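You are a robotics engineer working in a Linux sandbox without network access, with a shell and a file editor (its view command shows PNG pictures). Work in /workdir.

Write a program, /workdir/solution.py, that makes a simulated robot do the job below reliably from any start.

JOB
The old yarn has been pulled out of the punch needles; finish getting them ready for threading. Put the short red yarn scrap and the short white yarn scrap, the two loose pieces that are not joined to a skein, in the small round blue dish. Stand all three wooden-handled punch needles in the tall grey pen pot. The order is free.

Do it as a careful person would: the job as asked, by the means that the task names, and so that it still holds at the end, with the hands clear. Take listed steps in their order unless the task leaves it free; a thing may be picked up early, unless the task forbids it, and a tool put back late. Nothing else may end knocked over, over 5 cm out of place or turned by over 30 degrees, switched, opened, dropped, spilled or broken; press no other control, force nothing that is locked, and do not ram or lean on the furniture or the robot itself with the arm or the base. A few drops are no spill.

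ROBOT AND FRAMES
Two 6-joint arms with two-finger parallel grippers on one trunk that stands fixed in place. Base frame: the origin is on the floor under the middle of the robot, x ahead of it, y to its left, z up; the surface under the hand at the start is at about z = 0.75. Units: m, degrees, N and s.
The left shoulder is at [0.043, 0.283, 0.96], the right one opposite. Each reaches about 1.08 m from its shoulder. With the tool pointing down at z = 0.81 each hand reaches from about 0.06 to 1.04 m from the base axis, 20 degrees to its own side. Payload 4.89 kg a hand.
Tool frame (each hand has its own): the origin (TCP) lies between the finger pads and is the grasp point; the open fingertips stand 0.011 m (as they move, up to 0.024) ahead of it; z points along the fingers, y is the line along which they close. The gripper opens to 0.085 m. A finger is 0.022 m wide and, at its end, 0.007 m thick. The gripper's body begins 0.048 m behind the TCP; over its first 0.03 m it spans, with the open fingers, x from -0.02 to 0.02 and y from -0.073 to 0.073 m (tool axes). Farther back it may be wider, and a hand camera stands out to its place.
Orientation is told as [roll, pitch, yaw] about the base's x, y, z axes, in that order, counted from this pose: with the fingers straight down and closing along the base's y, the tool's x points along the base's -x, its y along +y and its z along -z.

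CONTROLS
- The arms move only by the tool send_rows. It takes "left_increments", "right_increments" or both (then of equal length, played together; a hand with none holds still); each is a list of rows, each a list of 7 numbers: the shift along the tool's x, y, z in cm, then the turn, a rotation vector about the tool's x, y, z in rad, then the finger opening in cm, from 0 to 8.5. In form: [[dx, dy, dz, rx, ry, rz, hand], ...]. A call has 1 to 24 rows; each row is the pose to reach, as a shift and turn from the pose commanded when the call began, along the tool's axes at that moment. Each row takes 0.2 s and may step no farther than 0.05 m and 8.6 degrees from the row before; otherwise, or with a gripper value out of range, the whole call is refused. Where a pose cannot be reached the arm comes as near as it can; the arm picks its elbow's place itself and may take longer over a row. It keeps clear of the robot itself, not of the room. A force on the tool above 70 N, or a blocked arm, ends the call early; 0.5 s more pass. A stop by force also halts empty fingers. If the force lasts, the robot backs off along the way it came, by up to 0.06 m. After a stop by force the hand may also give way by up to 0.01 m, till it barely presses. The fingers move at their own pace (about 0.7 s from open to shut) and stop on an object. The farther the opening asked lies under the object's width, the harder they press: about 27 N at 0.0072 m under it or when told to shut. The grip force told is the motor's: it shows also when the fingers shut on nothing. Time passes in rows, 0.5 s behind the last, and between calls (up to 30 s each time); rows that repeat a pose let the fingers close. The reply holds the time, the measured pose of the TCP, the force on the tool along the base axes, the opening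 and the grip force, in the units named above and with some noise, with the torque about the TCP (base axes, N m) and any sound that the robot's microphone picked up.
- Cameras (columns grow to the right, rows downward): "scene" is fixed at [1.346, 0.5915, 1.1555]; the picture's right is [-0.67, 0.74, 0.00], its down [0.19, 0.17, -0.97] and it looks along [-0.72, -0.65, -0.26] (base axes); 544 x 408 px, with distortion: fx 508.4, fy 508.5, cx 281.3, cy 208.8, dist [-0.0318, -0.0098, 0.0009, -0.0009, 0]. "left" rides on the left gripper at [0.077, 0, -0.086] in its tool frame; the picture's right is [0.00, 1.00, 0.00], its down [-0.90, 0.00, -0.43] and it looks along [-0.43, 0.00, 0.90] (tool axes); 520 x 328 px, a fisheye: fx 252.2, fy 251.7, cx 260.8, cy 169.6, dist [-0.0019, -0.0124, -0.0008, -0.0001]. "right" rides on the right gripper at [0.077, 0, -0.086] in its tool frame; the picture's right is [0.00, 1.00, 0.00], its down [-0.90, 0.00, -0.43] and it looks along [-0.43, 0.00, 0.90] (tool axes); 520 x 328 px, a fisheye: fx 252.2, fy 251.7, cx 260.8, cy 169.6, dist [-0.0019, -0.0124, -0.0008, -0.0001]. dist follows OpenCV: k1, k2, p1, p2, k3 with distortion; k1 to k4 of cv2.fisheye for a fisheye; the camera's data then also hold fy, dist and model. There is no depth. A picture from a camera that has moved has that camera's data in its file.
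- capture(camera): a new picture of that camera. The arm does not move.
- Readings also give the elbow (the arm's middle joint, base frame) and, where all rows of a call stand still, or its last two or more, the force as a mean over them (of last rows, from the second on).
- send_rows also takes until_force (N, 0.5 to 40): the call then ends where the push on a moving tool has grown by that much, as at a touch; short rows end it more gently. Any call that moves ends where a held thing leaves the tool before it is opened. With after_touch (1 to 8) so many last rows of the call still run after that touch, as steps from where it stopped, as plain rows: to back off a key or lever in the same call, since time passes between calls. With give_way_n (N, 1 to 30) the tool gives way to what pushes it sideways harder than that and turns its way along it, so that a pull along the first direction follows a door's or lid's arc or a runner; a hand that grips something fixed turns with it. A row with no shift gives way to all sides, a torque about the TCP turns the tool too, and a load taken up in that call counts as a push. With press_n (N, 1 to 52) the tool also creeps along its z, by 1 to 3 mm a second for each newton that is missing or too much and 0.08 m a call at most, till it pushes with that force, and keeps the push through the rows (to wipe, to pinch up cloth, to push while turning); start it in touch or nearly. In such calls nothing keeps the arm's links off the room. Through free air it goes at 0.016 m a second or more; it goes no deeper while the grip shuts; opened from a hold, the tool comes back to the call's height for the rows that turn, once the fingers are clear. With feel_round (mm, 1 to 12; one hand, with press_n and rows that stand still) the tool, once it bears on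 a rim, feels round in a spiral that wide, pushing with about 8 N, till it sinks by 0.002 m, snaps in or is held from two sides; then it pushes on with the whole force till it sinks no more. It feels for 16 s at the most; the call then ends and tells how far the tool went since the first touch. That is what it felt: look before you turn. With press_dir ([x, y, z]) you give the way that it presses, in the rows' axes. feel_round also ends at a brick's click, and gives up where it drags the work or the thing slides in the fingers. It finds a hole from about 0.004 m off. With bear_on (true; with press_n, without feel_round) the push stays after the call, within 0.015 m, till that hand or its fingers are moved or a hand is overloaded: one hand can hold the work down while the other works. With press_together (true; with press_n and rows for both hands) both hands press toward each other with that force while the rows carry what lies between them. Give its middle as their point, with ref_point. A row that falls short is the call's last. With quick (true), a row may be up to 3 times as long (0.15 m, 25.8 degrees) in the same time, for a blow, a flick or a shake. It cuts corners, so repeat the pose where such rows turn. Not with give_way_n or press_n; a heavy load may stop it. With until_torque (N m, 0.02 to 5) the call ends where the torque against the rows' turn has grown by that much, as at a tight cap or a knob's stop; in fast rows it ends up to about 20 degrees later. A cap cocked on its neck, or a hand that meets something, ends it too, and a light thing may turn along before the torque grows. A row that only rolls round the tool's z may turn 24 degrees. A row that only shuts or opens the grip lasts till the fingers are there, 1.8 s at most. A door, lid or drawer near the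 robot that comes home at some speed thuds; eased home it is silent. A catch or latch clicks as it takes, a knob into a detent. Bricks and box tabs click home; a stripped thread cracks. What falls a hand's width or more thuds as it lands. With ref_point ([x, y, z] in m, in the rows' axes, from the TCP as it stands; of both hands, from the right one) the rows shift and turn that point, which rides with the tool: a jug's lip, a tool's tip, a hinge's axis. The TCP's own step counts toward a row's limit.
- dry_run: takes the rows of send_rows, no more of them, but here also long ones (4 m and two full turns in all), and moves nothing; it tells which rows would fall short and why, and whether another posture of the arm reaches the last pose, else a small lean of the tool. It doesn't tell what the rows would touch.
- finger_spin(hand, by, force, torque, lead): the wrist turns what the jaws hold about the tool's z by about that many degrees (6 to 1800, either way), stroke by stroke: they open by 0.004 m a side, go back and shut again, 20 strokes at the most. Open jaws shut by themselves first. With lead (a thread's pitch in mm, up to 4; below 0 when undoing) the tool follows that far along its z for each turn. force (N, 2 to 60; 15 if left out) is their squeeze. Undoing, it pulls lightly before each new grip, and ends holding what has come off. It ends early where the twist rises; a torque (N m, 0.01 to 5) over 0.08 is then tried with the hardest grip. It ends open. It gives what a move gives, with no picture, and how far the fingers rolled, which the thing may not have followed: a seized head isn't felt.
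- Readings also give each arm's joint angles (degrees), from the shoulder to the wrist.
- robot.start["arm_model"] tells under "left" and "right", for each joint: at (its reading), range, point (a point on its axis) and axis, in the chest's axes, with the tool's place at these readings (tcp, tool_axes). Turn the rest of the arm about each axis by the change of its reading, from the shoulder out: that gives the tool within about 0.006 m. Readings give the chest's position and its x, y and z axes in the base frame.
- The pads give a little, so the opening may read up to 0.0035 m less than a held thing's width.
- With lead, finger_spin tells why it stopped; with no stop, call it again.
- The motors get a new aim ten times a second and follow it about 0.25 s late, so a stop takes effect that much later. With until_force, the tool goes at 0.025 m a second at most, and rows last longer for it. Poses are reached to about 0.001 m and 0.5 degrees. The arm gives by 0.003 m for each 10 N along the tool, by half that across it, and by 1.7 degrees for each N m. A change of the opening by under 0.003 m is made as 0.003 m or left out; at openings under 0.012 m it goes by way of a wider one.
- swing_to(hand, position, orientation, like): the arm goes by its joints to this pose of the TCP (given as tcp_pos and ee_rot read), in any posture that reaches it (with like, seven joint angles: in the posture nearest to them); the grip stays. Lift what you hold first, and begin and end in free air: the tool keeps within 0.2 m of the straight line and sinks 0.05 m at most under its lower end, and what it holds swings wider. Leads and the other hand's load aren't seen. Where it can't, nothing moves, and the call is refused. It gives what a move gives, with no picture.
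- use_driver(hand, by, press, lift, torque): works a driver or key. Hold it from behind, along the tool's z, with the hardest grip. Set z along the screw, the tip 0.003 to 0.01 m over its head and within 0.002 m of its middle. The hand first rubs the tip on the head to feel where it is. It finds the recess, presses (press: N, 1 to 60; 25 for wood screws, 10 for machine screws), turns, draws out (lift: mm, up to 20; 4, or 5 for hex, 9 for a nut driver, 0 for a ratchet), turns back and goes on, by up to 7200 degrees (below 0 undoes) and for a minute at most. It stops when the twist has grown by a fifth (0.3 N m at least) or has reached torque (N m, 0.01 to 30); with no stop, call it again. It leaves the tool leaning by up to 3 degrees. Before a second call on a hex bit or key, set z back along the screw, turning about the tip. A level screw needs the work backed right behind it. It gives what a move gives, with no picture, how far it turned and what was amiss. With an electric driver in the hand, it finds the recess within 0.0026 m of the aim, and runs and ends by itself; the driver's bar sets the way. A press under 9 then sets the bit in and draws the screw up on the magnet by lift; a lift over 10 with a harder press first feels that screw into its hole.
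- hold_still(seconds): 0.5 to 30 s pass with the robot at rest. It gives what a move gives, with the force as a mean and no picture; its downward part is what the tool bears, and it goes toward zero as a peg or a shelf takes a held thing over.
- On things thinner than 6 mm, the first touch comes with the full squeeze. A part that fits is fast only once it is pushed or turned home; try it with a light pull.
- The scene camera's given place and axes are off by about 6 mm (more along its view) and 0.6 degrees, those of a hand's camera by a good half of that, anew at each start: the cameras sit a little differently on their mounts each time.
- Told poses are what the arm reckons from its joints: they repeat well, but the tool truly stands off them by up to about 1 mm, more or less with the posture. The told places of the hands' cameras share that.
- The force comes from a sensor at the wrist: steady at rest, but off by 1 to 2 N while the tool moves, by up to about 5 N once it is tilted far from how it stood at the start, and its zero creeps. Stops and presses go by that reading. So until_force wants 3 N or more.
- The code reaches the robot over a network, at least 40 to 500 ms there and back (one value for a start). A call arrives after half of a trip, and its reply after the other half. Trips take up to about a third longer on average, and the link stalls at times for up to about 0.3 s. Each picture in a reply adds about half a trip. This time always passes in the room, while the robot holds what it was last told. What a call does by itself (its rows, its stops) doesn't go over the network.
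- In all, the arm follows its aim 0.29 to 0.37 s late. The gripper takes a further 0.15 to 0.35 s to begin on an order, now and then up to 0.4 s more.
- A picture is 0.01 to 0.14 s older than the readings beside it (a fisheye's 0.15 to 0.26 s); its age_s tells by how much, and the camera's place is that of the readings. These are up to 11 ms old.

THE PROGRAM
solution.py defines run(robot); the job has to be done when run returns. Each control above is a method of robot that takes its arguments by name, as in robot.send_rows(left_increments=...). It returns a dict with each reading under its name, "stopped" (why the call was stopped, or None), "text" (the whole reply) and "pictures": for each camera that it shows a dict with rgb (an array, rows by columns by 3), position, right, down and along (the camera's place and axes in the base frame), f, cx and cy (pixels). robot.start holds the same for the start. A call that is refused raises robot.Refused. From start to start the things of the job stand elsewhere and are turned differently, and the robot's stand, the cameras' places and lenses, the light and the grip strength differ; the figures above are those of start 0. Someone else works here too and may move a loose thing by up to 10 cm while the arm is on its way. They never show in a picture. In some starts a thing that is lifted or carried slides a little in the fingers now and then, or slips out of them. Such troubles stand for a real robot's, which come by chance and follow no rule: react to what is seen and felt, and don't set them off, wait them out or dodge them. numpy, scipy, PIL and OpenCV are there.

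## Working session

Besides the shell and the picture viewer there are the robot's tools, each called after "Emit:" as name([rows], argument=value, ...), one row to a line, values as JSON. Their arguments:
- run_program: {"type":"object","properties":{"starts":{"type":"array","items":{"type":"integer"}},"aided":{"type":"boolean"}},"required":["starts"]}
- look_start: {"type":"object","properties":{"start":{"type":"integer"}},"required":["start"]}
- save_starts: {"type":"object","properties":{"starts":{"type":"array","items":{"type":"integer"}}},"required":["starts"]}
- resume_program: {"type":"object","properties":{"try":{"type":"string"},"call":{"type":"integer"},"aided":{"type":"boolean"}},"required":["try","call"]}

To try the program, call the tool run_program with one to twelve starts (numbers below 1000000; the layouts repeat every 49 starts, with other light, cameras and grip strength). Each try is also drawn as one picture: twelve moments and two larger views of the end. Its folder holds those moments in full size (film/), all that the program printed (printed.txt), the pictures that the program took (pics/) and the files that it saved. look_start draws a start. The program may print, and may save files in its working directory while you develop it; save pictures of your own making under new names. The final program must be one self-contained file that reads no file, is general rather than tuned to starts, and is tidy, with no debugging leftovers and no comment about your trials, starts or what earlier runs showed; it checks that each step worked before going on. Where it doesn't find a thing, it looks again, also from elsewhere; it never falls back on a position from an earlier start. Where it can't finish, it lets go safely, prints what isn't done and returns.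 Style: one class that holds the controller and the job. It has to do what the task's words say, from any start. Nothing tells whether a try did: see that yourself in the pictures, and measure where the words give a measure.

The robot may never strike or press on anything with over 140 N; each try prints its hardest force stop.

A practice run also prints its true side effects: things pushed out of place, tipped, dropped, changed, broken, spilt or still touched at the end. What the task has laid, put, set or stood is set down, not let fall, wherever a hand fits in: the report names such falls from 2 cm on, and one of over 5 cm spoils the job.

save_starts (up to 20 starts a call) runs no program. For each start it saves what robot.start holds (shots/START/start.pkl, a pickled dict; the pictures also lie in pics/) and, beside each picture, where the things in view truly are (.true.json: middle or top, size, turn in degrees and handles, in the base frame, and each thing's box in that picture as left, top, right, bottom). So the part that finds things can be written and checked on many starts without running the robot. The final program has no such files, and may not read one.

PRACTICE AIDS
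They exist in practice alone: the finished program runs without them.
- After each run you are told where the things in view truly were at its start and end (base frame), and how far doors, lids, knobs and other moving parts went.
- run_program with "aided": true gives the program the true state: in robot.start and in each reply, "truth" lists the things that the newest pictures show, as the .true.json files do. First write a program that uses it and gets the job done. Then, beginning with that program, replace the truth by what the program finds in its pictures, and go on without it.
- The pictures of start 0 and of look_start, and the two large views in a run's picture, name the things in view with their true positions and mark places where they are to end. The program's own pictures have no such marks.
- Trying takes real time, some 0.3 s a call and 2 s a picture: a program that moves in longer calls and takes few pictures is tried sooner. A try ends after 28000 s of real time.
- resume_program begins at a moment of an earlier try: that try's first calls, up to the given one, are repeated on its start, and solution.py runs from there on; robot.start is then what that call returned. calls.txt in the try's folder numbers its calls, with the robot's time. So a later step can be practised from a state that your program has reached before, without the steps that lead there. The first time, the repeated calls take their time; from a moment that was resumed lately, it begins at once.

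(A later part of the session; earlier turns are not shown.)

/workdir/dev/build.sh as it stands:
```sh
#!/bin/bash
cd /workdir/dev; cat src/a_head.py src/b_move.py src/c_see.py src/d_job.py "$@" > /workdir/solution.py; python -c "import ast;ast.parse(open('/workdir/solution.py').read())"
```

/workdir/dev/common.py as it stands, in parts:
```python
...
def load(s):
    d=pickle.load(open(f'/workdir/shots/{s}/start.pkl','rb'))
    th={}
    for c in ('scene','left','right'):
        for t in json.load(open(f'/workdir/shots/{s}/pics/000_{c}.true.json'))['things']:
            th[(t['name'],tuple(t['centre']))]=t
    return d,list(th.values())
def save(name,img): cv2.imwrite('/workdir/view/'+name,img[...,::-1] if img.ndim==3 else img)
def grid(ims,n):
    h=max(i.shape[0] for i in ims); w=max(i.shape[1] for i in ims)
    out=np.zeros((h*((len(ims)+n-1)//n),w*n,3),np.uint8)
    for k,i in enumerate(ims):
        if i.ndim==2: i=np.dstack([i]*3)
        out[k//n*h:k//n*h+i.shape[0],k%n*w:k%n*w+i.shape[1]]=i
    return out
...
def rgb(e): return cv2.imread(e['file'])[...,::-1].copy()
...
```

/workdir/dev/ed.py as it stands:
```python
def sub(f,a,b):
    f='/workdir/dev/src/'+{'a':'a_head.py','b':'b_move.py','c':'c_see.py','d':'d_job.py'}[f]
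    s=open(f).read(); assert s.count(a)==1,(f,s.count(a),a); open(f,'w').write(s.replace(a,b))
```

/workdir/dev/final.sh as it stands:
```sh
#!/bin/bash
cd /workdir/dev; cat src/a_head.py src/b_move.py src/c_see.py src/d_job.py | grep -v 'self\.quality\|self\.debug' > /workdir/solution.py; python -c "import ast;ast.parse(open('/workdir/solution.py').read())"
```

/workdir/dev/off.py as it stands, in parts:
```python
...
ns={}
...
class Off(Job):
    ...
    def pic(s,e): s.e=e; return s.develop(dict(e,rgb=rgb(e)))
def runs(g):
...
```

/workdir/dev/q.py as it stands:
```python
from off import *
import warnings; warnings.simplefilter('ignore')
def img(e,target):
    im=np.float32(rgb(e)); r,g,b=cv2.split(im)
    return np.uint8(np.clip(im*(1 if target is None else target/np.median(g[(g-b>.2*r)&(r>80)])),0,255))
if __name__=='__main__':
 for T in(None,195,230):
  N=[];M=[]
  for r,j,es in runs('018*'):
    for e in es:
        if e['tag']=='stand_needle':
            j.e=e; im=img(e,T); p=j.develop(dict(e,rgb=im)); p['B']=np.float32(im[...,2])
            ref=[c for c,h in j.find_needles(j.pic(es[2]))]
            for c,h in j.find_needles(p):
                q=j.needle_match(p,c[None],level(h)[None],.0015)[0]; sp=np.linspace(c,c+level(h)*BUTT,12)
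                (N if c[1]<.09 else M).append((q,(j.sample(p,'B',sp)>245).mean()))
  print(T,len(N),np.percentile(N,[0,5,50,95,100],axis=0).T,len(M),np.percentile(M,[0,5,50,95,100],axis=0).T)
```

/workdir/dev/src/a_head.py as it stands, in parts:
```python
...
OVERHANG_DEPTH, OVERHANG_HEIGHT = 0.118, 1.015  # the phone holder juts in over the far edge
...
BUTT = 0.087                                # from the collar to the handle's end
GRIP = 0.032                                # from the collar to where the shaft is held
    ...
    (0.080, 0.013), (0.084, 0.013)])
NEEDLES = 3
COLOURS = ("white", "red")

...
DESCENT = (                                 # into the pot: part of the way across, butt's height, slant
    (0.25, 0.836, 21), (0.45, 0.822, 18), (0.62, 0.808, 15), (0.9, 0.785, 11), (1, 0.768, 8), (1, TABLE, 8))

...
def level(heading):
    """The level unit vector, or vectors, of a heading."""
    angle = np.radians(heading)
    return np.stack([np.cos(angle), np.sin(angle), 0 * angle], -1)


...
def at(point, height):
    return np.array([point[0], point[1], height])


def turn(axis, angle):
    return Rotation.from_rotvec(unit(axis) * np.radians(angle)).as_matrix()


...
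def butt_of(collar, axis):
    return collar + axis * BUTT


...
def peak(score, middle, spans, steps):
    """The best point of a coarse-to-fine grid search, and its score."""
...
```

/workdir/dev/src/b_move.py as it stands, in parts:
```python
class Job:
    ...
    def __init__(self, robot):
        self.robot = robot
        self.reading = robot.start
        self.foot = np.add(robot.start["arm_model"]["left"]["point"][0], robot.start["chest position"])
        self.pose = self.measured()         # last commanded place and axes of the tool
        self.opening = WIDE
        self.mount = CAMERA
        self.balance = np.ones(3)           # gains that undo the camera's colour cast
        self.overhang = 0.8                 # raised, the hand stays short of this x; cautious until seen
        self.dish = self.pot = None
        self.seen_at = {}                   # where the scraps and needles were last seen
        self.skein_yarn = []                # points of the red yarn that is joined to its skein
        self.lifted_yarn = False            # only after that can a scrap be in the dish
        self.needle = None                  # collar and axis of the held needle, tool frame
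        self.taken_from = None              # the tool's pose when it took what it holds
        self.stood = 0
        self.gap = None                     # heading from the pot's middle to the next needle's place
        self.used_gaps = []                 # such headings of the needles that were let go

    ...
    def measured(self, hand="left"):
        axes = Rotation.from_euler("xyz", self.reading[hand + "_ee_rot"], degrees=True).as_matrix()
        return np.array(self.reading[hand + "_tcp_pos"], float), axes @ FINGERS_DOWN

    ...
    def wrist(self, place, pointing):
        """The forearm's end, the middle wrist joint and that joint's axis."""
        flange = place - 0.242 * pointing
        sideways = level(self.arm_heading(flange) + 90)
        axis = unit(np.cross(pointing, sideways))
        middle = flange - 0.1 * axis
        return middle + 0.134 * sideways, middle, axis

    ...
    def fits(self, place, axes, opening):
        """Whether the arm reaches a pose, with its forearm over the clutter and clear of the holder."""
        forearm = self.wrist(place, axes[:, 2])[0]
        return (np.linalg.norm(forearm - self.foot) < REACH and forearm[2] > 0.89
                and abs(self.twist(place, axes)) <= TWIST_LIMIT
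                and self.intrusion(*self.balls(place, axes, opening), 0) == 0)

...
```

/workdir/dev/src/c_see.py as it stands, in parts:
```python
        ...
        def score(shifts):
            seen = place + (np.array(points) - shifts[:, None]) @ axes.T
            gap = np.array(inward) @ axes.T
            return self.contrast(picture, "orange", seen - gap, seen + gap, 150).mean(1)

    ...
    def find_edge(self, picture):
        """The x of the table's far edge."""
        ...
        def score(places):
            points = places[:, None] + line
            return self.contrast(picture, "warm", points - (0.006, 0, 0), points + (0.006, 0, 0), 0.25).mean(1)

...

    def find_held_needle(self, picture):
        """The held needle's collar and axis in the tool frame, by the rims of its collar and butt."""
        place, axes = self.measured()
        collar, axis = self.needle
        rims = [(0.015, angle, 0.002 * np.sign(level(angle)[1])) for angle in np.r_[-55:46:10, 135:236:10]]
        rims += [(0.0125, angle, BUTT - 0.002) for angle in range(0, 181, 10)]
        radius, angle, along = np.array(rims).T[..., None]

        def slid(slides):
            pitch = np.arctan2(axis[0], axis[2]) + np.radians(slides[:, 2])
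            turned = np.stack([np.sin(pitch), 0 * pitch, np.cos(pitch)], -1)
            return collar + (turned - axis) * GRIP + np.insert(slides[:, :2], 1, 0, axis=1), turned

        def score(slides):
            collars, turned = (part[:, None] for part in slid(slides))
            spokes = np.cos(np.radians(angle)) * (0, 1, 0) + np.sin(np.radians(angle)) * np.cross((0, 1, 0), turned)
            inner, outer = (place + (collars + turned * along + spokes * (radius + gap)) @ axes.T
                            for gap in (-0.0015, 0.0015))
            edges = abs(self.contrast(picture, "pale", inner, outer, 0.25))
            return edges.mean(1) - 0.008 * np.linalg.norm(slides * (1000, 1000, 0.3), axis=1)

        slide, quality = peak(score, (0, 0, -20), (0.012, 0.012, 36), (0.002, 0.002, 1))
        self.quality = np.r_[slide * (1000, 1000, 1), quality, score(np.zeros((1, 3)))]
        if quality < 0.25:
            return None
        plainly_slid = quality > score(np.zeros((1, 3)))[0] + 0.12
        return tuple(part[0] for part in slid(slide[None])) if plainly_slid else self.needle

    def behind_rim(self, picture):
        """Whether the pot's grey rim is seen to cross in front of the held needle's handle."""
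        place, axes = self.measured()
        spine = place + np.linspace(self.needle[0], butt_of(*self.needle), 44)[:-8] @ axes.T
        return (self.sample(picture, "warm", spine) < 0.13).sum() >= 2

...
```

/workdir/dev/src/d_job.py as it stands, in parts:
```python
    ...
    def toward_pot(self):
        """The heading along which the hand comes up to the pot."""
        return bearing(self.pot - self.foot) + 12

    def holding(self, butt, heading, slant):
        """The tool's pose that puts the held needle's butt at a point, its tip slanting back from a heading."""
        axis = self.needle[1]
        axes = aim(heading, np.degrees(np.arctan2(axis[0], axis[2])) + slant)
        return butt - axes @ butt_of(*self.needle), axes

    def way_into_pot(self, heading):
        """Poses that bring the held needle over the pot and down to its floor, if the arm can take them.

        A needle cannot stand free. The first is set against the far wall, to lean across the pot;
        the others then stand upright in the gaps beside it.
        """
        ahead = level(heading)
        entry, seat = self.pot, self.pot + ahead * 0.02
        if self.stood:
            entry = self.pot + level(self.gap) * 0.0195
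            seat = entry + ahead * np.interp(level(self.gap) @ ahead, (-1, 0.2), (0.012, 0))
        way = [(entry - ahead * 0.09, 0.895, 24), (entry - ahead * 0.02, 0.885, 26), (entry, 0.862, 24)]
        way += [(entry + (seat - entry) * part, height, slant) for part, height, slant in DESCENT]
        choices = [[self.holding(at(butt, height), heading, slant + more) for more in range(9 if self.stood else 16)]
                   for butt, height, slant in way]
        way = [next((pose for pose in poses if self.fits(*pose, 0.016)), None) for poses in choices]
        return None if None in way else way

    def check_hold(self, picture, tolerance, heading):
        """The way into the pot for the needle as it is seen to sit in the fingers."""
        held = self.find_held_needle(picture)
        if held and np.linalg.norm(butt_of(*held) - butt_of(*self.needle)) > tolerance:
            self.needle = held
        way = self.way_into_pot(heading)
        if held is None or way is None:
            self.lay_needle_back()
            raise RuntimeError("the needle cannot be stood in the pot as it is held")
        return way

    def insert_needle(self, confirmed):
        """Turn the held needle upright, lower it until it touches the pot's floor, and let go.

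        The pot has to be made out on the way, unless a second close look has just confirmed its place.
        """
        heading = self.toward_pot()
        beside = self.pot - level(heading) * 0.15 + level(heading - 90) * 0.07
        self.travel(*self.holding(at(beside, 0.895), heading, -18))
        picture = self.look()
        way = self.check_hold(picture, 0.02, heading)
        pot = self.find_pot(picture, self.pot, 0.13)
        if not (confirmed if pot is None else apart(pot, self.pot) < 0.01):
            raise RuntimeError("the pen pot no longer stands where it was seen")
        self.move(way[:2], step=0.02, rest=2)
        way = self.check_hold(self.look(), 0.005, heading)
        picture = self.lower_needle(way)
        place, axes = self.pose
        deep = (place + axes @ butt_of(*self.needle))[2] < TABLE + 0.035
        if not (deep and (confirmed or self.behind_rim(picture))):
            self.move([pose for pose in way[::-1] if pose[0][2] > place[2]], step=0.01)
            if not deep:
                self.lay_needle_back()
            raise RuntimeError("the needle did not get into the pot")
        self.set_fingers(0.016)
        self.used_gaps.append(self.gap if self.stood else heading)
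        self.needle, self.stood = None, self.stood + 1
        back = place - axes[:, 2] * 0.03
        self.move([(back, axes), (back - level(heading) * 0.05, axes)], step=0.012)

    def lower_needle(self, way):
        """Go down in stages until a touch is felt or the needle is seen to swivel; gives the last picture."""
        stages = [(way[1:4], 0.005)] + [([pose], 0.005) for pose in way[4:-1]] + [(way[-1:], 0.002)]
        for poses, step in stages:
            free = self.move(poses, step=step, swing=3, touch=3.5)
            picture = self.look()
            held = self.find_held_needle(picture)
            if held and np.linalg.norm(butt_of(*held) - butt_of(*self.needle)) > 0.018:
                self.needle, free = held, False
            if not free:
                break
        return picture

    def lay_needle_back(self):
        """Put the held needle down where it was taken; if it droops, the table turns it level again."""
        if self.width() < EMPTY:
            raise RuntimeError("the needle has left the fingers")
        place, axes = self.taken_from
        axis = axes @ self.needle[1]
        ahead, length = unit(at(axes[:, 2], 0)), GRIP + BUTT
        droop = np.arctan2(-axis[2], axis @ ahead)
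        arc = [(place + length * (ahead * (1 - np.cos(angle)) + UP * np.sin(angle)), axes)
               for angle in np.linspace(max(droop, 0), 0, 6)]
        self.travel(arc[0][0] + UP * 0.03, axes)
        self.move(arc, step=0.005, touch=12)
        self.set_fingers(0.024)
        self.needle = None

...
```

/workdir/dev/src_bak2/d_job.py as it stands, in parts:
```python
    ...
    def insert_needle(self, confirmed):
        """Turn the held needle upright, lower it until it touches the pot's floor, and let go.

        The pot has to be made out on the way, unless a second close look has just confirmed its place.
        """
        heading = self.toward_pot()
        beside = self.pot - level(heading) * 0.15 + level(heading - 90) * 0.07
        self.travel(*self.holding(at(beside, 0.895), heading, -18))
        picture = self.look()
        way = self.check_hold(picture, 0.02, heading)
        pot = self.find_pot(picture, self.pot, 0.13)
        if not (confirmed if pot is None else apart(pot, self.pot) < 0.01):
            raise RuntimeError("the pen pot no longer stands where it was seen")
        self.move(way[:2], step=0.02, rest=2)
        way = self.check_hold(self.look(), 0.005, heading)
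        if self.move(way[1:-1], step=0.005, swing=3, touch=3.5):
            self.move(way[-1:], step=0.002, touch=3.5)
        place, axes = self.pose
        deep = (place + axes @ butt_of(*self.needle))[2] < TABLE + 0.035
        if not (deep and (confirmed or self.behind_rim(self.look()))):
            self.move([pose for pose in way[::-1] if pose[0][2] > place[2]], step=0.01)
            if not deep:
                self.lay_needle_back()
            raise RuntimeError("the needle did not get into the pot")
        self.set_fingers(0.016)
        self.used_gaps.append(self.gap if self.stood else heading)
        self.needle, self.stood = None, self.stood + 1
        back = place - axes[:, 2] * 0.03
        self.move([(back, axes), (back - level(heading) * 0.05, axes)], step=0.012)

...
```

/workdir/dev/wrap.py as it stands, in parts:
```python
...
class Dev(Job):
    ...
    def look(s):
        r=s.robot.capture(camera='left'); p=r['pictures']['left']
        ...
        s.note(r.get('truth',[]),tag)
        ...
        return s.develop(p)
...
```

Emit:
run_program(starts=[1969,119,1990,1482,4938,980], aided=true)

```text
start 1969: the program ran to its end; ended at 592 s after 262 calls; force stops 0; side effects: none; picture: runs/034_start1969/film.png
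truly, at the start (base frame, m): white yarn scrap middle [0.492, -0.001, 0.753]; dish for yarn ends middle [0.649, -0.009, 0.773], turned 20.0 degrees; red yarn scrap middle [0.502, 0.116, 0.753]; punch needle middle [0.901, -0.017, 0.764], turned 171.0 degrees; pen pot middle [0.961, 0.172, 0.799], turned 125.0 degrees; punch needle middle [0.899, 0.014, 0.764], turned 168.0 degrees; punch needle middle [0.892, 0.049, 0.764], turned 170.0 degrees; yarn skein middle [0.664, 0.4, 0.79], turned 90.0 degrees; red yarn middle [0.695, 0.211, 0.753]; yarn skein middle [0.789, 0.43, 0.79], turned 90.0 degrees; embroidery frame middle [0.895, -0.33, 0.787], turned 90.0 degrees
truly, at the end (base frame, m): white yarn scrap middle [0.492, -0.001, 0.753]; dish for yarn ends middle [0.649, -0.009, 0.773], turned 20.0 degrees; red yarn scrap middle [0.502, 0.116, 0.753]; punch needle middle [0.953, 0.155, 0.82], turned 178.0 degrees; pen pot middle [0.959, 0.174, 0.799], turned 124.0 degrees; punch needle middle [0.954, 0.193, 0.82], turned 175.0 degrees; punch needle middle [0.951, 0.174, 0.812], turned -177.0 degrees; red yarn middle [0.695, 0.211, 0.753]; yarn skein middle [0.664, 0.4, 0.79], turned 90.0 degrees
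truly, parts that move: phone holder's jaw slides from 0 (shut) to 20 (open) mm: -0 at the start, -0 to -0 on the way, -0 at the end
t 60.7 0 836 3 -2 0.70/0.56 | 822 21 -10 0.53/0.28
Trying again: the needle did not get into the pot
t 115.4 0 836 4 -2 0.68/0.28 | 822 25 -12 0.44/0.16
Trying again: the needle did not get into the pot
t 171.4 0 836 1 -1 0.72/0.56 | 822 22 -10 0.51/0.29
Trying again: the needle did not get into the pot
t 226.3 0 836 0 -1 0.58/0.54 | 822 21 -10 0.46/0.30
Trying again: the needle did not get into the pot
t 281.8 0 836 0 -1 0.64/0.56 | 822 21 -10 0.46/0.21
Trying again: the needle did not get into the pot
t 330.9 refit [ 4.      1.7778 -5.3333  0.5739  0.2001]
t 345.8 0 836 0 -0 0.48/0.48 | 822 0 -5 0.43/0.35 | 808 0 -13 0.44/0.35 | 785 0 -32 0.43/0.36 | 768 0 1 0.28/0.28 | 762! 0 -0 0.39/0.37
forced 1
t 386.8 refit [ 1.1111  0.     -3.1111  0.7888  0.4237]
t 391.1 1 841! 0 -2 0.59/0.53
Trying again: the needle did not get into the pot
t 440.5 refit [ 1.1111  0.     -5.6667  0.7508  0.3225]
t 455.1 1 836 0 -1 0.59/0.54 | 822 0 -13 0.44/0.42 | 808 0 -3 0.46/0.41 | 785 0 -0 0.48/0.47 | 768 0 0 0.43/0.42 | 760! 0 1 0.30/0.27
forced 2
t 495.4 refit [ 1.5556 -1.1111 -3.8889  0.702   0.3553]
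t 499.6 2 842! 0 0 0.62/0.62
Trying again: the needle did not get into the pot
t 548.6 refit [ 0.4444 -2.     -6.7778  0.6787  0.2745]
t 563.5 2 836 0 -3 0.57/0.47 | 822 0 -12 0.45/0.40 | 808 0 -3 0.42/0.40 | 785 0 -1 0.40/0.39 | 768 0 -0 0.34/0.33 | 761! 0 -3 0.29/0.27
Done: scraps in the dish, needles in the pen pot.

start 119: the program ran to its end; ended at 387 s after 170 calls; force stops 0; side effects: none; picture: runs/034_start119/film.png
truly, at the start (base frame, m): white yarn scrap middle [0.492, -0.101, 0.753]; dish for yarn ends middle [0.7, -0.023, 0.773], turned -88.0 degrees; red yarn scrap middle [0.502, 0.016, 0.753]; punch needle middle [0.901, -0.117, 0.764], turned 171.0 degrees; pen pot middle [0.931, 0.091, 0.799], turned -71.0 degrees; punch needle middle [0.899, -0.086, 0.764], turned 168.0 degrees; punch needle middle [0.892, -0.051, 0.764], turned 170.0 degrees; yarn skein middle [0.664, 0.3, 0.79], turned 90.0 degrees; red yarn middle [0.695, 0.111, 0.753]; embroidery frame middle [0.895, -0.43, 0.787], turned 90.0 degrees; yarn skein middle [0.789, 0.33, 0.79], turned 90.0 degrees
truly, at the end (base frame, m): white yarn scrap middle [0.492, -0.101, 0.753]; dish for yarn ends middle [0.7, -0.023, 0.773], turned -88.0 degrees; red yarn scrap middle [0.502, 0.016, 0.753]; punch needle middle [0.929, 0.112, 0.82], turned 173.0 degrees; pen pot middle [0.932, 0.092, 0.799], turned -72.0 degrees; punch needle middle [0.922, 0.075, 0.82], turned 169.0 degrees; punch needle middle [0.924, 0.094, 0.812], turned 169.0 degrees; yarn skein middle [0.664, 0.3, 0.79], turned 90.0 degrees; red yarn middle [0.695, 0.111, 0.753]; yarn skein middle [0.789, 0.33, 0.79], turned 90.0 degrees
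truly, parts that move: phone holder's jaw slides from 0 (shut) to 20 (open) mm: -0 at the start, -0 to -0 on the way, -0 at the end
t 62.7 0 836 5 -3 0.68/0.44 | 822 20 -10 0.49/0.30
Trying again: the needle did not get into the pot
t 113.5 refit [ 6.      0.4444 -8.2222  0.6684  0.1944]
t 130.4 0 836 0 0 0.47/0.47 | 822 0 -3 0.42/0.37 | 808 0 3 0.39/0.37 | 785 0 0 0.41/0.40 | 768 0 -0 0.39/0.38 | 762! 0 0 0.42/0.42
forced 1
t 176.1 1 842! 5 -3 0.43/0.30
Trying again: the needle did not get into the pot
t 226.8 refit [ 2.     -0.2222 -3.7778  0.5946  0.3382]
t 242.9 1 836 4 -2 0.54/0.41 | 822 0 -12 0.39/0.33 | 808 0 -23 0.35/0.30 | 785 0 0 0.33/0.33 | 768 0 1 0.31/0.31 | 760! - 1 0.24/0.22
forced 2
t 289.4 2 842! 5 -3 0.49/0.34
Trying again: the needle did not get into the pot
t 340.4 refit [  5.1111  -0.     -11.4444   0.5704   0.226 ]
t 356.7 2 836 0 -1 0.46/0.41 | 822 0 0 0.33/0.33 | 808 0 -2 0.32/0.31 | 785 0 0 0.39/0.39 | 768 0 0 0.37/0.35 | 762! 0 1 0.35/0.32
Done: scraps in the dish, needles in the pen pot.

start 1990: the program ran to its end; ended at 647 s after 283 calls; force stops 0; side effects: none; picture: runs/034_start1990/film.png
truly, at the start (base frame, m): white yarn scrap middle [0.492, -0.001, 0.753]; dish for yarn ends middle [0.722, 0.041, 0.773], turned 94.0 degrees; red yarn scrap middle [0.502, 0.116, 0.753]; punch needle middle [0.901, -0.017, 0.764], turned 171.0 degrees; pen pot middle [0.923, 0.212, 0.799], turned 174.0 degrees; punch needle middle [0.899, 0.014, 0.764], turned 168.0 degrees; punch needle middle [0.892, 0.049, 0.764], turned 170.0 degrees; yarn skein middle [0.664, 0.4, 0.79], turned 90.0 degrees; red yarn middle [0.695, 0.211, 0.753]; yarn skein middle [0.789, 0.43, 0.79], turned 90.0 degrees
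truly, at the end (base frame, m): white yarn scrap middle [0.492, -0.001, 0.753]; dish for yarn ends middle [0.722, 0.041, 0.773], turned 94.0 degrees; red yarn scrap middle [0.502, 0.116, 0.753]; punch needle middle [0.917, 0.228, 0.819], turned 176.0 degrees; pen pot middle [0.922, 0.21, 0.799], turned 174.0 degrees; punch needle middle [0.916, 0.21, 0.808], turned 176.0 degrees; punch needle middle [0.915, 0.192, 0.821], turned 178.0 degrees; red yarn middle [0.695, 0.211, 0.753]; yarn skein middle [0.664, 0.4, 0.79], turned 90.0 degrees
truly, parts that move: phone holder's jaw slides from 0 (shut) to 20 (open) mm: -0 at the start, -0 to -0 on the way, -0 at the end
t 67.7 refit [0.6667 0.4444 2.8889 0.4595 0.3223]
Trying again: the needle cannot be stood in the pot as it is held
t 111.5 refit [2.6667 1.1111 3.2222 0.4491 0.2472]
Trying again: the needle cannot be stood in the pot as it is held
t 147.4 0 836 4 -2 0.47/0.33 | 822 24 -11 0.38/0.26
Trying again: the needle did not get into the pot
t 207.4 refit [ 0.6667  1.5556 -3.5556  0.2454  0.2397]
Trying again: the needle cannot be stood in the pot as it is held
t 247.8 refit [ 1.1111  1.5556 -5.1111  0.2468  0.212 ]
Trying again: the needle cannot be stood in the pot as it is held
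t 283.4 0 836 7 -3 0.53/0.31 | 822 29 -13 0.36/0.20
Trying again: the needle did not get into the pot
t 338.3 0 836 6 -3 0.48/0.35 | 822 28 -12 0.37/0.24
Trying again: the needle did not get into the pot
t 402.0 0 836 5 -2 0.54/0.40 | 822 0 -12 0.43/0.32 | 808 0 -22 0.41/0.29 | 785 0 -1 0.35/0.34 | 768 0 -2 0.35/0.28 | 760! - -2 0.23/0.14
forced 1
t 445.3 1 839! 0 -5 0.43/0.33
Trying again: the needle did not get into the pot
t 508.2 1 836 0 -3 0.45/0.37 | 822 0 -16 0.38/0.30 | 808 0 -28 0.43/0.31 | 785 0 -0 0.43/0.38 | 768 0 0 0.39/0.38 | 763! 0 1 0.31/0.29
forced 2
MOVED punch needle [0.898, 0.044, 0.764] [0.481, -0.151, 0.764] 166.0 162.0 t 573.5 76 inspect_pot/inspect_pot
t 616.2 2 836 0 -5 0.48/0.39 | 822 0 -15 0.40/0.31 | 808 0 -27 0.45/0.33 | 785 0 -5 0.39/0.35 | 768 0 -2 0.43/0.37 | 761! - -1 0.22/0.21
Done: scraps in the dish, needles in the pen pot.

start 1482: the program ran to its end; ended at 330 s after 147 calls; force stops 0; side effects: none; picture: runs/034_start1482/film.png
truly, at the start (base frame, m): white yarn scrap middle [0.442, -0.051, 0.753]; dish for yarn ends middle [0.701, -0.011, 0.773], turned -92.0 degrees; red yarn scrap middle [0.452, 0.066, 0.753]; punch needle middle [0.851, -0.067, 0.764], turned 171.0 degrees; pen pot middle [0.968, 0.15, 0.799], turned 66.0 degrees; punch needle middle [0.849, -0.036, 0.764], turned 168.0 degrees; punch needle middle [0.842, -0.001, 0.764], turned 170.0 degrees; yarn skein middle [0.614, 0.35, 0.79], turned 90.0 degrees; embroidery frame middle [0.845, -0.379, 0.787], turned 90.0 degrees; red yarn middle [0.645, 0.161, 0.753]; yarn skein middle [0.739, 0.38, 0.79], turned 90.0 degrees
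truly, at the end (base frame, m): white yarn scrap middle [0.442, -0.051, 0.753]; dish for yarn ends middle [0.701, -0.011, 0.773], turned -92.0 degrees; red yarn scrap middle [0.452, 0.066, 0.753]; punch needle middle [0.963, 0.134, 0.819], turned 174.0 degrees; pen pot middle [0.968, 0.153, 0.799], turned 65.0 degrees; punch needle middle [0.967, 0.173, 0.82], turned 170.0 degrees; punch needle middle [0.961, 0.154, 0.813], turned 177.0 degrees; yarn skein middle [0.614, 0.35, 0.79], turned 90.0 degrees; red yarn middle [0.645, 0.161, 0.753]; yarn skein middle [0.739, 0.38, 0.79], turned 90.0 degrees
truly, parts that move: phone holder's jaw slides from 0 (shut) to 20 (open) mm: -0 at the start, -0 to -0 on the way, -0 at the end
t 73.8 0 836 0 -1 0.67/0.66 | 822 0 0 0.46/0.43 | 808 0 1 0.43/0.41 | 785 0 2 0.37/0.35 | 768 0 1 0.43/0.42 | 761! 0 -0 0.46/0.45
forced 1
t 119.7 1 843! 5 -3 0.54/0.39
Trying again: the needle did not get into the pot
t 187.6 1 836 7 -3 0.53/0.34 | 822 0 -0 0.49/0.42 | 808 0 -0 0.44/0.39 | 785 0 -2 0.43/0.36 | 768 0 -1 0.44/0.39 | 759! 0 -0 0.26/0.21
forced 2
t 233.7 2 844! 4 -2 0.59/0.44
Trying again: the needle did not get into the pot
t 301.2 2 836 10 -5 0.47/0.31 | 821 0 -1 0.44/0.40 | 808 0 2 0.40/0.35 | 785 0 -1 0.38/0.34 | 768 0 -1 0.40/0.36 | 762! 0 1 0.30/0.29
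Done: scraps in the dish, needles in the pen pot.

start 4938: the program ran to its end; ended at 285 s after 144 calls; force stops 0; side effects: none; picture: runs/034_start4938/film.png
truly, at the start (base frame, m): white yarn scrap middle [0.442, -0.101, 0.753]; dish for yarn ends middle [0.611, -0.04, 0.773], turned -153.0 degrees; red yarn scrap middle [0.452, 0.016, 0.753]; punch needle middle [0.851, -0.117, 0.764], turned 171.0 degrees; pen pot middle [0.894, 0.084, 0.799], turned 121.0 degrees; punch needle middle [0.849, -0.086, 0.764], turned 168.0 degrees; punch needle middle [0.842, -0.051, 0.764], turned 170.0 degrees; yarn skein middle [0.614, 0.3, 0.79], turned 90.0 degrees; red yarn middle [0.645, 0.111, 0.753]; yarn skein middle [0.739, 0.33, 0.79], turned 90.0 degrees; embroidery frame middle [0.845, -0.43, 0.787], turned 90.0 degrees
truly, at the end (base frame, m): white yarn scrap middle [0.442, -0.101, 0.753]; dish for yarn ends middle [0.611, -0.04, 0.773], turned -153.0 degrees; red yarn scrap middle [0.452, 0.016, 0.753]; punch needle middle [0.884, 0.07, 0.819], turned 171.0 degrees; pen pot middle [0.893, 0.085, 0.799], turned 120.0 degrees; punch needle middle [0.895, 0.106, 0.821], turned 169.0 degrees; punch needle middle [0.886, 0.089, 0.813], turned 166.0 degrees; yarn skein middle [0.614, 0.3, 0.79], turned 90.0 degrees; red yarn middle [0.645, 0.111, 0.753]; yarn skein middle [0.739, 0.33, 0.79], turned 90.0 degrees
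truly, parts that move: phone holder's jaw slides from 0 (shut) to 20 (open) mm: -0 at the start, -0 to -0 on the way, -0 at the end
t 63.9 0 836 0 -0 0.78/0.78 | 822 0 -8 0.48/0.39 | 808 0 -4 0.46/0.40 | 785 0 0 0.48/0.46 | 768 0 -1 0.58/0.56 | 761! 0 -1 0.54/0.52
forced 1
t 105.2 1 841! 8 -4 0.56/0.43
Trying again: the needle did not get into the pot
t 152.1 refit [ 0.4444 -0.2222 -4.4444  0.7803  0.3455]
t 165.3 1 836 0 -4 0.59/0.49 | 822 0 -13 0.44/0.41 | 808 0 -25 0.44/0.42 | 785 0 -0 0.51/0.51 | 768 0 -0 0.52/0.52 | 761! 0 0 0.35/0.29
forced 2
t 217.2 refit [2.2222 0.     4.3333 0.6881 0.2284]
Trying again: the needle cannot be stood in the pot as it is held
t 259.0 2 836 10 -5 0.51/0.36 | 822 0 -15 0.43/0.34 | 808 0 -4 0.48/0.39 | 785 0 -1 0.46/0.44 | 768 0 -1 0.48/0.46 | 762! 0 -0 0.33/0.31
Done: scraps in the dish, needles in the pen pot.

start 980: the program ran to its end; ended at 390 s after 197 calls; force stops 0; side effects: none; picture: runs/034_start980/film.png
truly, at the start (base frame, m): white yarn scrap middle [0.492, -0.001, 0.753]; dish for yarn ends middle [0.709, 0.067, 0.773], turned 134.0 degrees; red yarn scrap middle [0.502, 0.116, 0.753]; punch needle middle [0.901, -0.017, 0.764], turned 171.0 degrees; pen pot middle [1.048, 0.145, 0.799], turned 12.0 degrees; punch needle middle [0.899, 0.014, 0.764], turned 168.0 degrees; punch needle middle [0.892, 0.049, 0.764], turned 170.0 degrees; red yarn middle [0.695, 0.211, 0.753]; yarn skein middle [0.664, 0.4, 0.79], turned 90.0 degrees
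truly, at the end (base frame, m): white yarn scrap middle [0.492, -0.001, 0.753]; dish for yarn ends middle [0.709, 0.067, 0.773], turned 134.0 degrees; red yarn scrap middle [0.502, 0.116, 0.753]; punch needle middle [1.04, 0.129, 0.819], turned 174.0 degrees; pen pot middle [1.046, 0.147, 0.799], turned 11.0 degrees; punch needle middle [1.045, 0.168, 0.821], turned 175.0 degrees; punch needle middle [1.039, 0.15, 0.813], turned 177.0 degrees; red yarn middle [0.695, 0.211, 0.753]; yarn skein middle [0.664, 0.4, 0.79], turned 90.0 degrees
truly, parts that move: phone holder's jaw slides from 0 (shut) to 20 (open) mm: -0 at the start, -0 to -0 on the way, -0 at the end
t 63.0 0 836 0 1 0.69/0.58 | 822 0 -5 0.43/0.31 | 808 0 2 0.46/0.38 | 785 0 2 0.44/0.37 | 768 0 0 0.45/0.42 | 762! 0 0 0.44/0.43
forced 1
t 103.1 1 842! 4 -2 0.53/0.40
Trying again: the needle did not get into the pot
t 159.8 1 836 0 -4 0.51/0.40 | 822 0 0 0.48/0.46 | 808 0 0 0.44/0.41 | 785 0 0 0.43/0.41 | 768 0 -1 0.49/0.48 | 761! 0 1 0.32/0.30
forced 2
t 195.5 refit [ 3.3333 -1.1111  1.      0.6495  0.2536]
t 199.0 2 844! 0 0 0.53/0.53
Trying again: the needle did not get into the pot
t 244.2 refit [ 1.1111 -0.8889  2.      0.6397  0.3604]
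t 250.7 2 836 8 -4 0.43/0.27 | 822 0 1 0.38/0.27 | 808 56 -27 0.41/0.28
Trying again: the needle did not get into the pot
t 298.7 refit [ 2.     -0.8889  2.      0.6506  0.3101]
t 304.9 2 836 8 -4 0.42/0.29 | 822 0 -14 0.37/0.28 | 808 59 -27 0.43/0.28
Trying again: the needle did not get into the pot
t 365.4 2 836 0 -4 0.48/0.38 | 822 0 -0 0.40/0.40 | 808 0 -26 0.38/0.35 | 785 0 -0 0.40/0.40 | 768 0 -1 0.43/0.42 | 762! 0 0 0.33/0.31
Done: scraps in the dish, needles in the pen pot.
```

```bash
cd /workdir/dev; cat > q10.py <<'EOF'
from q import *
import off,textwrap
src=open('src/c_see.py').read(); f=src[src.index('    def find_held_needle'):src.index('    def behind_rim')]
g=textwrap.dedent('\n'.join(l for l in f.split('\n') if 'rims +=' not in l)).replace('find_held_needle','collar_only').replace('(0.012, 0.012, 36)','(0.002, 0.002, 36)').replace('np.r_[-55:46:10, 135:236:10]','np.r_[-55:46:10, 135:236:10]')
exec(g,off.ns); Off.collar_only=off.ns['collar_only']
A=[];B=[]
for r,j,es in runs('034*'):
    for e in es:
        if e['tag'].startswith('lower') and e['needle']:
            p=j.pic(e); c,a=j.needle=e['needle']; z=(e['pose'][0]+e['pose'][1]@butt_of(c,a))[2]
            if not .8<z<.83: continue
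            j.collar_only(p); A.append((j.quality[2],j.quality[3]-j.quality[4]))
            t=turn([0,1,0],22)@a; j.needle=(c+(t-a)*GRIP,t); j.collar_only(p); B.append((j.quality[2],j.quality[3]-j.quality[4]))
for X in(A,B): print(len(X),np.percentile(X,[0,5,25,50,75,95,100],axis=0).T)
for r,j,es in runs('034_start1990'):
    j.foot=np.array([.043,.283,.96]); d=pickle.load(open('/workdir/shots/1990/start.pkl','rb')); j.foot=np.add(d["arm_model"]["left"]["point"][0],d["chest position"])
    j.overhang=j.find_edge(j.pic(es[2]))-OVERHANG_DEPTH; print(j.overhang)
    e=[e for e in es if abs(e['t']-67.7)<25 and e['tag'].startswith('insert')][0]; j.pot=e['pot']; c,a=e['needle']
    for dd in(0,1,2,3,5,8):
        t=turn([0,1,0],dd)@a; j.needle=(c+(t-a)*GRIP,t); h=j.toward_pot(); P=j.holding(at(j.pot-level(h)*.02,.885),h,26); Q=j.holding(at(j.pot+level(h)*.02,.75),h,8)
        print(dd,j.way_into_pot(h) is not None,[(bool(j.fits(*X,.016)),j.wrist(X[0],X[1][:,2])[0][2].round(3)) for X in(P,Q)])
    q=[]
    for e in es:
        if e['tag'].startswith('insert') and e['needle']: j.needle=e['needle']; j.find_held_needle(j.pic(e)); q.append(j.quality[3])
    print(np.array(q))
    ims=[rgb(e) for e in es if e['tag'].startswith('insert')][6:9]; save('a.png',grid(ims,3))
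EOF
python q10.py
```

```text
49 [[-9.44 -8.04 -5.   -3.33 -1.33  0.67  7.67]
 [ 0.    0.    0.02  0.04  0.1   0.2   0.32]]
49 [[-30.67 -28.98 -26.22 -25.33 -23.89 -17.2  -12.33]
 [  0.06   0.09   0.13   0.16   0.19   0.27   0.29]]
0.989
0 True [(True, np.float64(0.938)), (True, np.float64(0.901))]
1 True [(True, np.float64(0.933)), (True, np.float64(0.897))]
2 True [(True, np.float64(0.929)), (True, np.float64(0.892))]
3 False [(True, np.float64(0.924)), (False, np.float64(0.887))]
5 False [(True, np.float64(0.915)), (False, np.float64(0.877))]
8 False [(True, np.float64(0.901)), (False, np.float64(0.862))]
[0.32 0.46 0.35 0.45 0.29 0.45 0.25 0.25 0.31 0.51 0.33 0.42 0.33 0.55 0.49 0.59 0.5  0.64 0.39 0.67]
```

View /workdir/view/a.png

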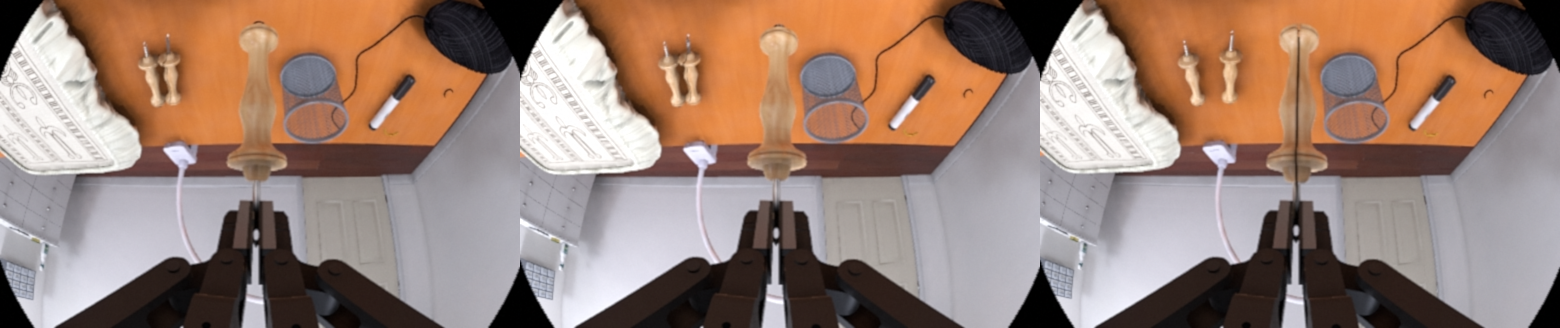

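```bash
cd /workdir/dev; cat > /tmp/e.py <<'EOF'
import sys; sys.path.insert(0,'/workdir/dev')
from ed import *
s=open('/workdir/dev/src/c_see.py').read()
old=s[s.index('    def find_held_needle('):s.index('        def slid(slides):')]
sub('c',old,'''    def fit_held_needle(self, picture, rims, span):
        """The collar and axis, in the tool frame, that fit some rims best; the match and its gain over no slide."""
        place, axes = self.measured()
        collar, axis = self.needle
        radius, angle, along = np.array(rims).T[..., None]

''')
s=open('/workdir/dev/src/c_see.py').read()
old=s[s.index('        slide, quality = peak(score, (0, 0, -20)'):s.index('    def behind_rim(')]
sub('c',old,'''        slide, quality = peak(score, (0, 0, -20), (span, span, 36), (0.002, 0.002, 1))
        self.quality = np.r_[slide * (1000, 1000, 1), quality, score(np.zeros((1, 3)))]
        return tuple(part[0] for part in slid(slide[None])), quality, quality - score(np.zeros((1, 3)))[0]

    def find_held_needle(self, picture):
        """How the held needle sits in the fingers: as it was taken, unless it has plainly slid."""
        needle, quality, gain = self.fit_held_needle(picture, COLLAR_RIM + BUTT_RIM, 0.012)
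        if quality < 0.25:
            return None
        return needle if gain > 0.12 else self.needle

    def find_swivel(self, picture):
        """How a needle whose butt is hidden in the pot sits in the fingers, if it has swung up."""
        needle, _, gain = self.fit_held_needle(picture, COLLAR_RIM, 0.002)
        return needle if gain > 0.05 and needle[1] @ self.needle[1] < np.cos(np.radians(15)) else None

''')
sub('a','''NEEDLES = 3
''','''COLLAR_RIM = [                              # radius, angle round the axis, distance from the collar
    (0.015, angle, 0.002 * np.sign(angle * (180 - angle))) for angle in np.r_[-55:46:10, 135:236:10]]
BUTT_RIM = [(0.0125, angle, BUTT - 0.002) for angle in range(0, 181, 10)]
NEEDLES = 3
''')
sub('a','(0.25, 0.836, 21), (0.45, 0.822, 18), (0.62, 0.808, 15),','(0.2, 0.84, 22), (0.45, 0.821, 18), (0.65, 0.805, 14),')
s=open('/workdir/dev/src/d_job.py').read()
old=s[s.index('    def lower_needle('):s.index('    def lay_needle_back(')]
sub('d',old,'''    def lower_needle(self, way):
        """Go down until a touch. A needle that catches may swivel too easily to be felt, so look on the way."""
        for stage in (way[1:5], way[5:6]):
            free = self.move(stage, step=0.005, swing=3, touch=3.5)
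            swivelled = self.find_swivel(self.look())
            if swivelled or not free:
                self.needle = swivelled or self.needle
                return
        if self.move(way[6:-1], step=0.005, swing=3, touch=3.5):
            self.move(way[-1:], step=0.002, touch=3.5)

''')
sub('d','        picture = self.lower_needle(way)\n','        self.lower_needle(way)\n')
sub('d','self.behind_rim(picture)','self.behind_rim(self.look())')
sub('d','''    def check_hold(self, picture, tolerance, heading):''','''    def check_hold(self, held, tolerance, heading):''')
sub('d','''        held = self.find_held_needle(picture)
        if held and''','''        if held and''')
sub('d','self.check_hold(picture, 0.02, heading)','self.check_hold(self.find_held_needle(picture) or self.needle, 0.02, heading)')
sub('d','self.check_hold(self.look(), 0.005, heading)','self.check_hold(self.find_held_needle(self.look()), 0.005, heading)')
sub('d','''        choices = [[self.holding(at(butt, height), heading, slant + more) for more in range(9 if self.stood else 16)]
''','''        leeway = [*range(9 if self.stood else 16), *range(-1, -6, -1)]
        choices = [[self.holding(at(butt, height), heading, slant + more) for more in leeway]
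''')
EOF
python /tmp/e.py
cat > x5.py <<'EOF'

class Block(Dev):
    """needles only; the first go at needle 2 is aimed at the first needle's collar, without the force stop"""
    def stow_scrap(s,c): return True
    numb=False
    def inspect_pot(s):
        super().inspect_pot()
        s.forced=getattr(s,'forced',set()); s.now=False
        if s.stood==1 and s.stood not in s.forced:
            off=s.gap-s.toward_pot(); s.gap=s.toward_pot()+np.sign(off)*130; s.now=True
    def lower_needle(s,way):
        s.tr=[]; s.numb=s.now
        if s.now: s.forced.add(s.stood)
        try: return super().lower_needle(way)
        finally: print('t',s.reading['t'],s.stood,'forced'*s.now,' | '.join(s.tr)); s.numb=False
    def move(s,*a,**k):
        if s.numb and len(s.tr)<2: k['touch']=12
        return super().move(*a,**k)
    def find_swivel(s,p):
        h=super().find_swivel(p)
        s.tr.append('%.0f%s %s %.0f %.2f/%.2f'%(1000*(s.pose[0]+s.pose[1]@butt_of(*s.needle))[2],'!' if s.reading['stopped'] else '','SWIVEL' if h else '',*s.quality[2:]))
        return h
Dev=Block
EOF
./build.sh wrap.py x5.py
```

```text
(no output)
```

Emit:
run_program(starts=[1969,119,1990,4938], aided=true)

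```text
start 1969: the program ran to its end; ended at 255 s after 113 calls; force stops 0; side effects: none; picture: runs/035_start1969/film.png
truly, at the start (base frame, m): white yarn scrap middle [0.492, -0.001, 0.753]; dish for yarn ends middle [0.649, -0.009, 0.773], turned 20.0 degrees; red yarn scrap middle [0.502, 0.116, 0.753]; punch needle middle [0.901, -0.017, 0.764], turned 171.0 degrees; pen pot middle [0.961, 0.172, 0.799], turned 125.0 degrees; punch needle middle [0.899, 0.014, 0.764], turned 168.0 degrees; punch needle middle [0.892, 0.049, 0.764], turned 170.0 degrees; yarn skein middle [0.664, 0.4, 0.79], turned 90.0 degrees; red yarn middle [0.695, 0.211, 0.753]; yarn skein middle [0.789, 0.43, 0.79], turned 90.0 degrees; embroidery frame middle [0.895, -0.33, 0.787], turned 90.0 degrees
truly, at the end (base frame, m): white yarn scrap middle [0.492, -0.001, 0.753]; dish for yarn ends middle [0.649, -0.009, 0.773], turned 20.0 degrees; red yarn scrap middle [0.502, 0.116, 0.753]; punch needle middle [0.991, 0.152, 0.819], turned 175.0 degrees; pen pot middle [0.997, 0.171, 0.799], turned 122.0 degrees; punch needle middle [0.991, 0.19, 0.82], turned 179.0 degrees; punch needle middle [0.989, 0.171, 0.812], turned -179.0 degrees; red yarn middle [0.695, 0.211, 0.753]; yarn skein middle [0.664, 0.4, 0.79], turned 90.0 degrees
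truly, parts that move: phone holder's jaw slides from 0 (shut) to 20 (open) mm: -0 at the start, -0 to -0 on the way, -0 at the end
t 65.3 0  821  -3 0.67/0.46 | 805  -2 0.67/0.41
MOVED pen pot [0.961, 0.172, 0.799] [0.998, 0.169, 0.799] 125.0 122.0 t 110.5 17 lower_needle/lower_needle/insert_needle/stand_needle
t 110.5 1 forced 821 SWIVEL -25 0.64/0.16
Trying again: the needle did not get into the pot
t 176.3 1  821  -3 0.61/0.44 | 805  -3 0.61/0.35
t 227.6 2  821  -2 0.61/0.30 | 805  -4 0.60/0.30
Done: scraps in the dish, needles in the pen pot.

start 119: the program ran to its end; ended at 266 s after 113 calls; force stops 0; side effects: none; picture: runs/035_start119/film.png
truly, at the start (base frame, m): white yarn scrap middle [0.492, -0.101, 0.753]; dish for yarn ends middle [0.7, -0.023, 0.773], turned -88.0 degrees; red yarn scrap middle [0.502, 0.016, 0.753]; punch needle middle [0.901, -0.117, 0.764], turned 171.0 degrees; pen pot middle [0.931, 0.091, 0.799], turned -71.0 degrees; punch needle middle [0.899, -0.086, 0.764], turned 168.0 degrees; punch needle middle [0.892, -0.051, 0.764], turned 170.0 degrees; yarn skein middle [0.664, 0.3, 0.79], turned 90.0 degrees; red yarn middle [0.695, 0.111, 0.753]; embroidery frame middle [0.895, -0.43, 0.787], turned 90.0 degrees; yarn skein middle [0.789, 0.33, 0.79], turned 90.0 degrees
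truly, at the end (base frame, m): white yarn scrap middle [0.492, -0.101, 0.753]; dish for yarn ends middle [0.7, -0.023, 0.773], turned -88.0 degrees; red yarn scrap middle [0.502, 0.016, 0.753]; punch needle middle [0.959, 0.069, 0.819], turned 165.0 degrees; pen pot middle [0.97, 0.086, 0.799], turned -76.0 degrees; punch needle middle [0.969, 0.106, 0.821], turned 171.0 degrees; punch needle middle [0.962, 0.089, 0.813], turned 169.0 degrees; yarn skein middle [0.664, 0.3, 0.79], turned 90.0 degrees; red yarn middle [0.695, 0.111, 0.753]; yarn skein middle [0.789, 0.33, 0.79], turned 90.0 degrees
truly, parts that move: phone holder's jaw slides from 0 (shut) to 20 (open) mm: -0 at the start, -0 to -0 on the way, -0 at the end
t 67.9 0  821  -1 0.59/0.50 | 805  -4 0.61/0.57
MOVED pen pot [0.931, 0.091, 0.799] [0.971, 0.083, 0.799] -71.0 -76.0 t 115.0 17 lower_needle/lower_needle/insert_needle/stand_needle
t 115.0 1 forced 821 SWIVEL -24 0.55/0.23
Trying again: the needle did not get into the pot
t 183.2 1  821  -2 0.56/0.50 | 805  -4 0.50/0.46
t 224.2 refit [3.7778 0.8889 2.5556 0.531  0.1835]
t 236.7 2  821  -1 0.57/0.55 | 805  -1 0.49/0.48
Done: scraps in the dish, needles in the pen pot.

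start 1990: the program ran to its end; ended at 249 s after 113 calls; force stops 0; side effects: none; picture: runs/035_start1990/film.png
truly, at the start (base frame, m): white yarn scrap middle [0.492, -0.001, 0.753]; dish for yarn ends middle [0.722, 0.041, 0.773], turned 94.0 degrees; red yarn scrap middle [0.502, 0.116, 0.753]; punch needle middle [0.901, -0.017, 0.764], turned 171.0 degrees; pen pot middle [0.923, 0.212, 0.799], turned 174.0 degrees; punch needle middle [0.899, 0.014, 0.764], turned 168.0 degrees; punch needle middle [0.892, 0.049, 0.764], turned 170.0 degrees; yarn skein middle [0.664, 0.4, 0.79], turned 90.0 degrees; red yarn middle [0.695, 0.211, 0.753]; yarn skein middle [0.789, 0.43, 0.79], turned 90.0 degrees
truly, at the end (base frame, m): white yarn scrap middle [0.492, -0.001, 0.753]; dish for yarn ends middle [0.722, 0.041, 0.773], turned 94.0 degrees; red yarn scrap middle [0.502, 0.116, 0.753]; punch needle middle [0.953, 0.194, 0.819], turned 175.0 degrees; pen pot middle [0.961, 0.212, 0.799], turned 174.0 degrees; punch needle middle [0.956, 0.231, 0.821], turned 174.0 degrees; punch needle middle [0.953, 0.213, 0.812], turned 175.0 degrees; red yarn middle [0.695, 0.211, 0.753]; yarn skein middle [0.664, 0.4, 0.79], turned 90.0 degrees
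truly, parts that move: phone holder's jaw slides from 0 (shut) to 20 (open) mm: -0 at the start, -0 to -0 on the way, -0 at the end
t 63.4 0  821  -1 0.45/0.22 | 805  -2 0.47/0.22
t 102.7 refit [ 0.4444  0.4444 -3.4444  0.5764  0.3152]
MOVED pen pot [0.923, 0.212, 0.799] [0.962, 0.213, 0.799] 174.0 174.0 t 107.4 17 lower_needle/lower_needle/insert_needle/stand_needle
t 107.4 1 forced 821 SWIVEL -29 0.45/0.12
Trying again: the needle did not get into the pot
t 161.1 refit [ 0.2222  0.4444 -4.6667  0.5562  0.2669]
t 172.2 1  821  -5 0.51/0.49 | 805  -4 0.48/0.45
t 222.6 2  821  -6 0.52/0.46 | 805  -4 0.51/0.47
Done: scraps in the dish, needles in the pen pot.

start 4938: the program ran to its end; ended at 240 s after 113 calls; force stops 0; side effects: none; picture: runs/035_start4938/film.png
truly, at the start (base frame, m): white yarn scrap middle [0.442, -0.101, 0.753]; dish for yarn ends middle [0.611, -0.04, 0.773], turned -153.0 degrees; red yarn scrap middle [0.452, 0.016, 0.753]; punch needle middle [0.851, -0.117, 0.764], turned 171.0 degrees; pen pot middle [0.894, 0.084, 0.799], turned 121.0 degrees; punch needle middle [0.849, -0.086, 0.764], turned 168.0 degrees; punch needle middle [0.842, -0.051, 0.764], turned 170.0 degrees; yarn skein middle [0.614, 0.3, 0.79], turned 90.0 degrees; red yarn middle [0.645, 0.111, 0.753]; yarn skein middle [0.739, 0.33, 0.79], turned 90.0 degrees; embroidery frame middle [0.845, -0.43, 0.787], turned 90.0 degrees
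truly, at the end (base frame, m): white yarn scrap middle [0.442, -0.101, 0.753]; dish for yarn ends middle [0.611, -0.04, 0.773], turned -153.0 degrees; red yarn scrap middle [0.452, 0.016, 0.753]; punch needle middle [0.921, 0.061, 0.819], turned 167.0 degrees; pen pot middle [0.931, 0.078, 0.799], turned 117.0 degrees; punch needle middle [0.931, 0.099, 0.821], turned 164.0 degrees; punch needle middle [0.924, 0.081, 0.813], turned 166.0 degrees; yarn skein middle [0.614, 0.3, 0.79], turned 90.0 degrees; red yarn middle [0.645, 0.111, 0.753]; yarn skein middle [0.739, 0.33, 0.79], turned 90.0 degrees
truly, parts that move: phone holder's jaw slides from 0 (shut) to 20 (open) mm: -0 at the start, -0 to -0 on the way, -0 at the end
t 61.5 0  821  -5 0.65/0.61 | 805  -5 0.64/0.60
t 99.3 refit [ 0.4444 -0.6667 -3.4444  0.7667  0.3729]
MOVED pen pot [0.894, 0.084, 0.799] [0.932, 0.076, 0.799] 121.0 118.0 t 103.9 17 lower_needle/lower_needle/insert_needle/stand_needle
t 103.9 1 forced 821 SWIVEL -24 0.61/0.17
Trying again: the needle did not get into the pot
t 155.3 refit [ 1.1111 -0.      3.      0.7529  0.3977]
t 166.0 1  821  -3 0.60/0.58 | 805  -2 0.59/0.57
t 203.1 refit [-0.6667 -1.1111 -3.8889  0.7577  0.201 ]
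t 213.8 2  821  -1 0.60/0.59 | 805  -1 0.60/0.59
Done: scraps in the dish, needles in the pen pot.
```

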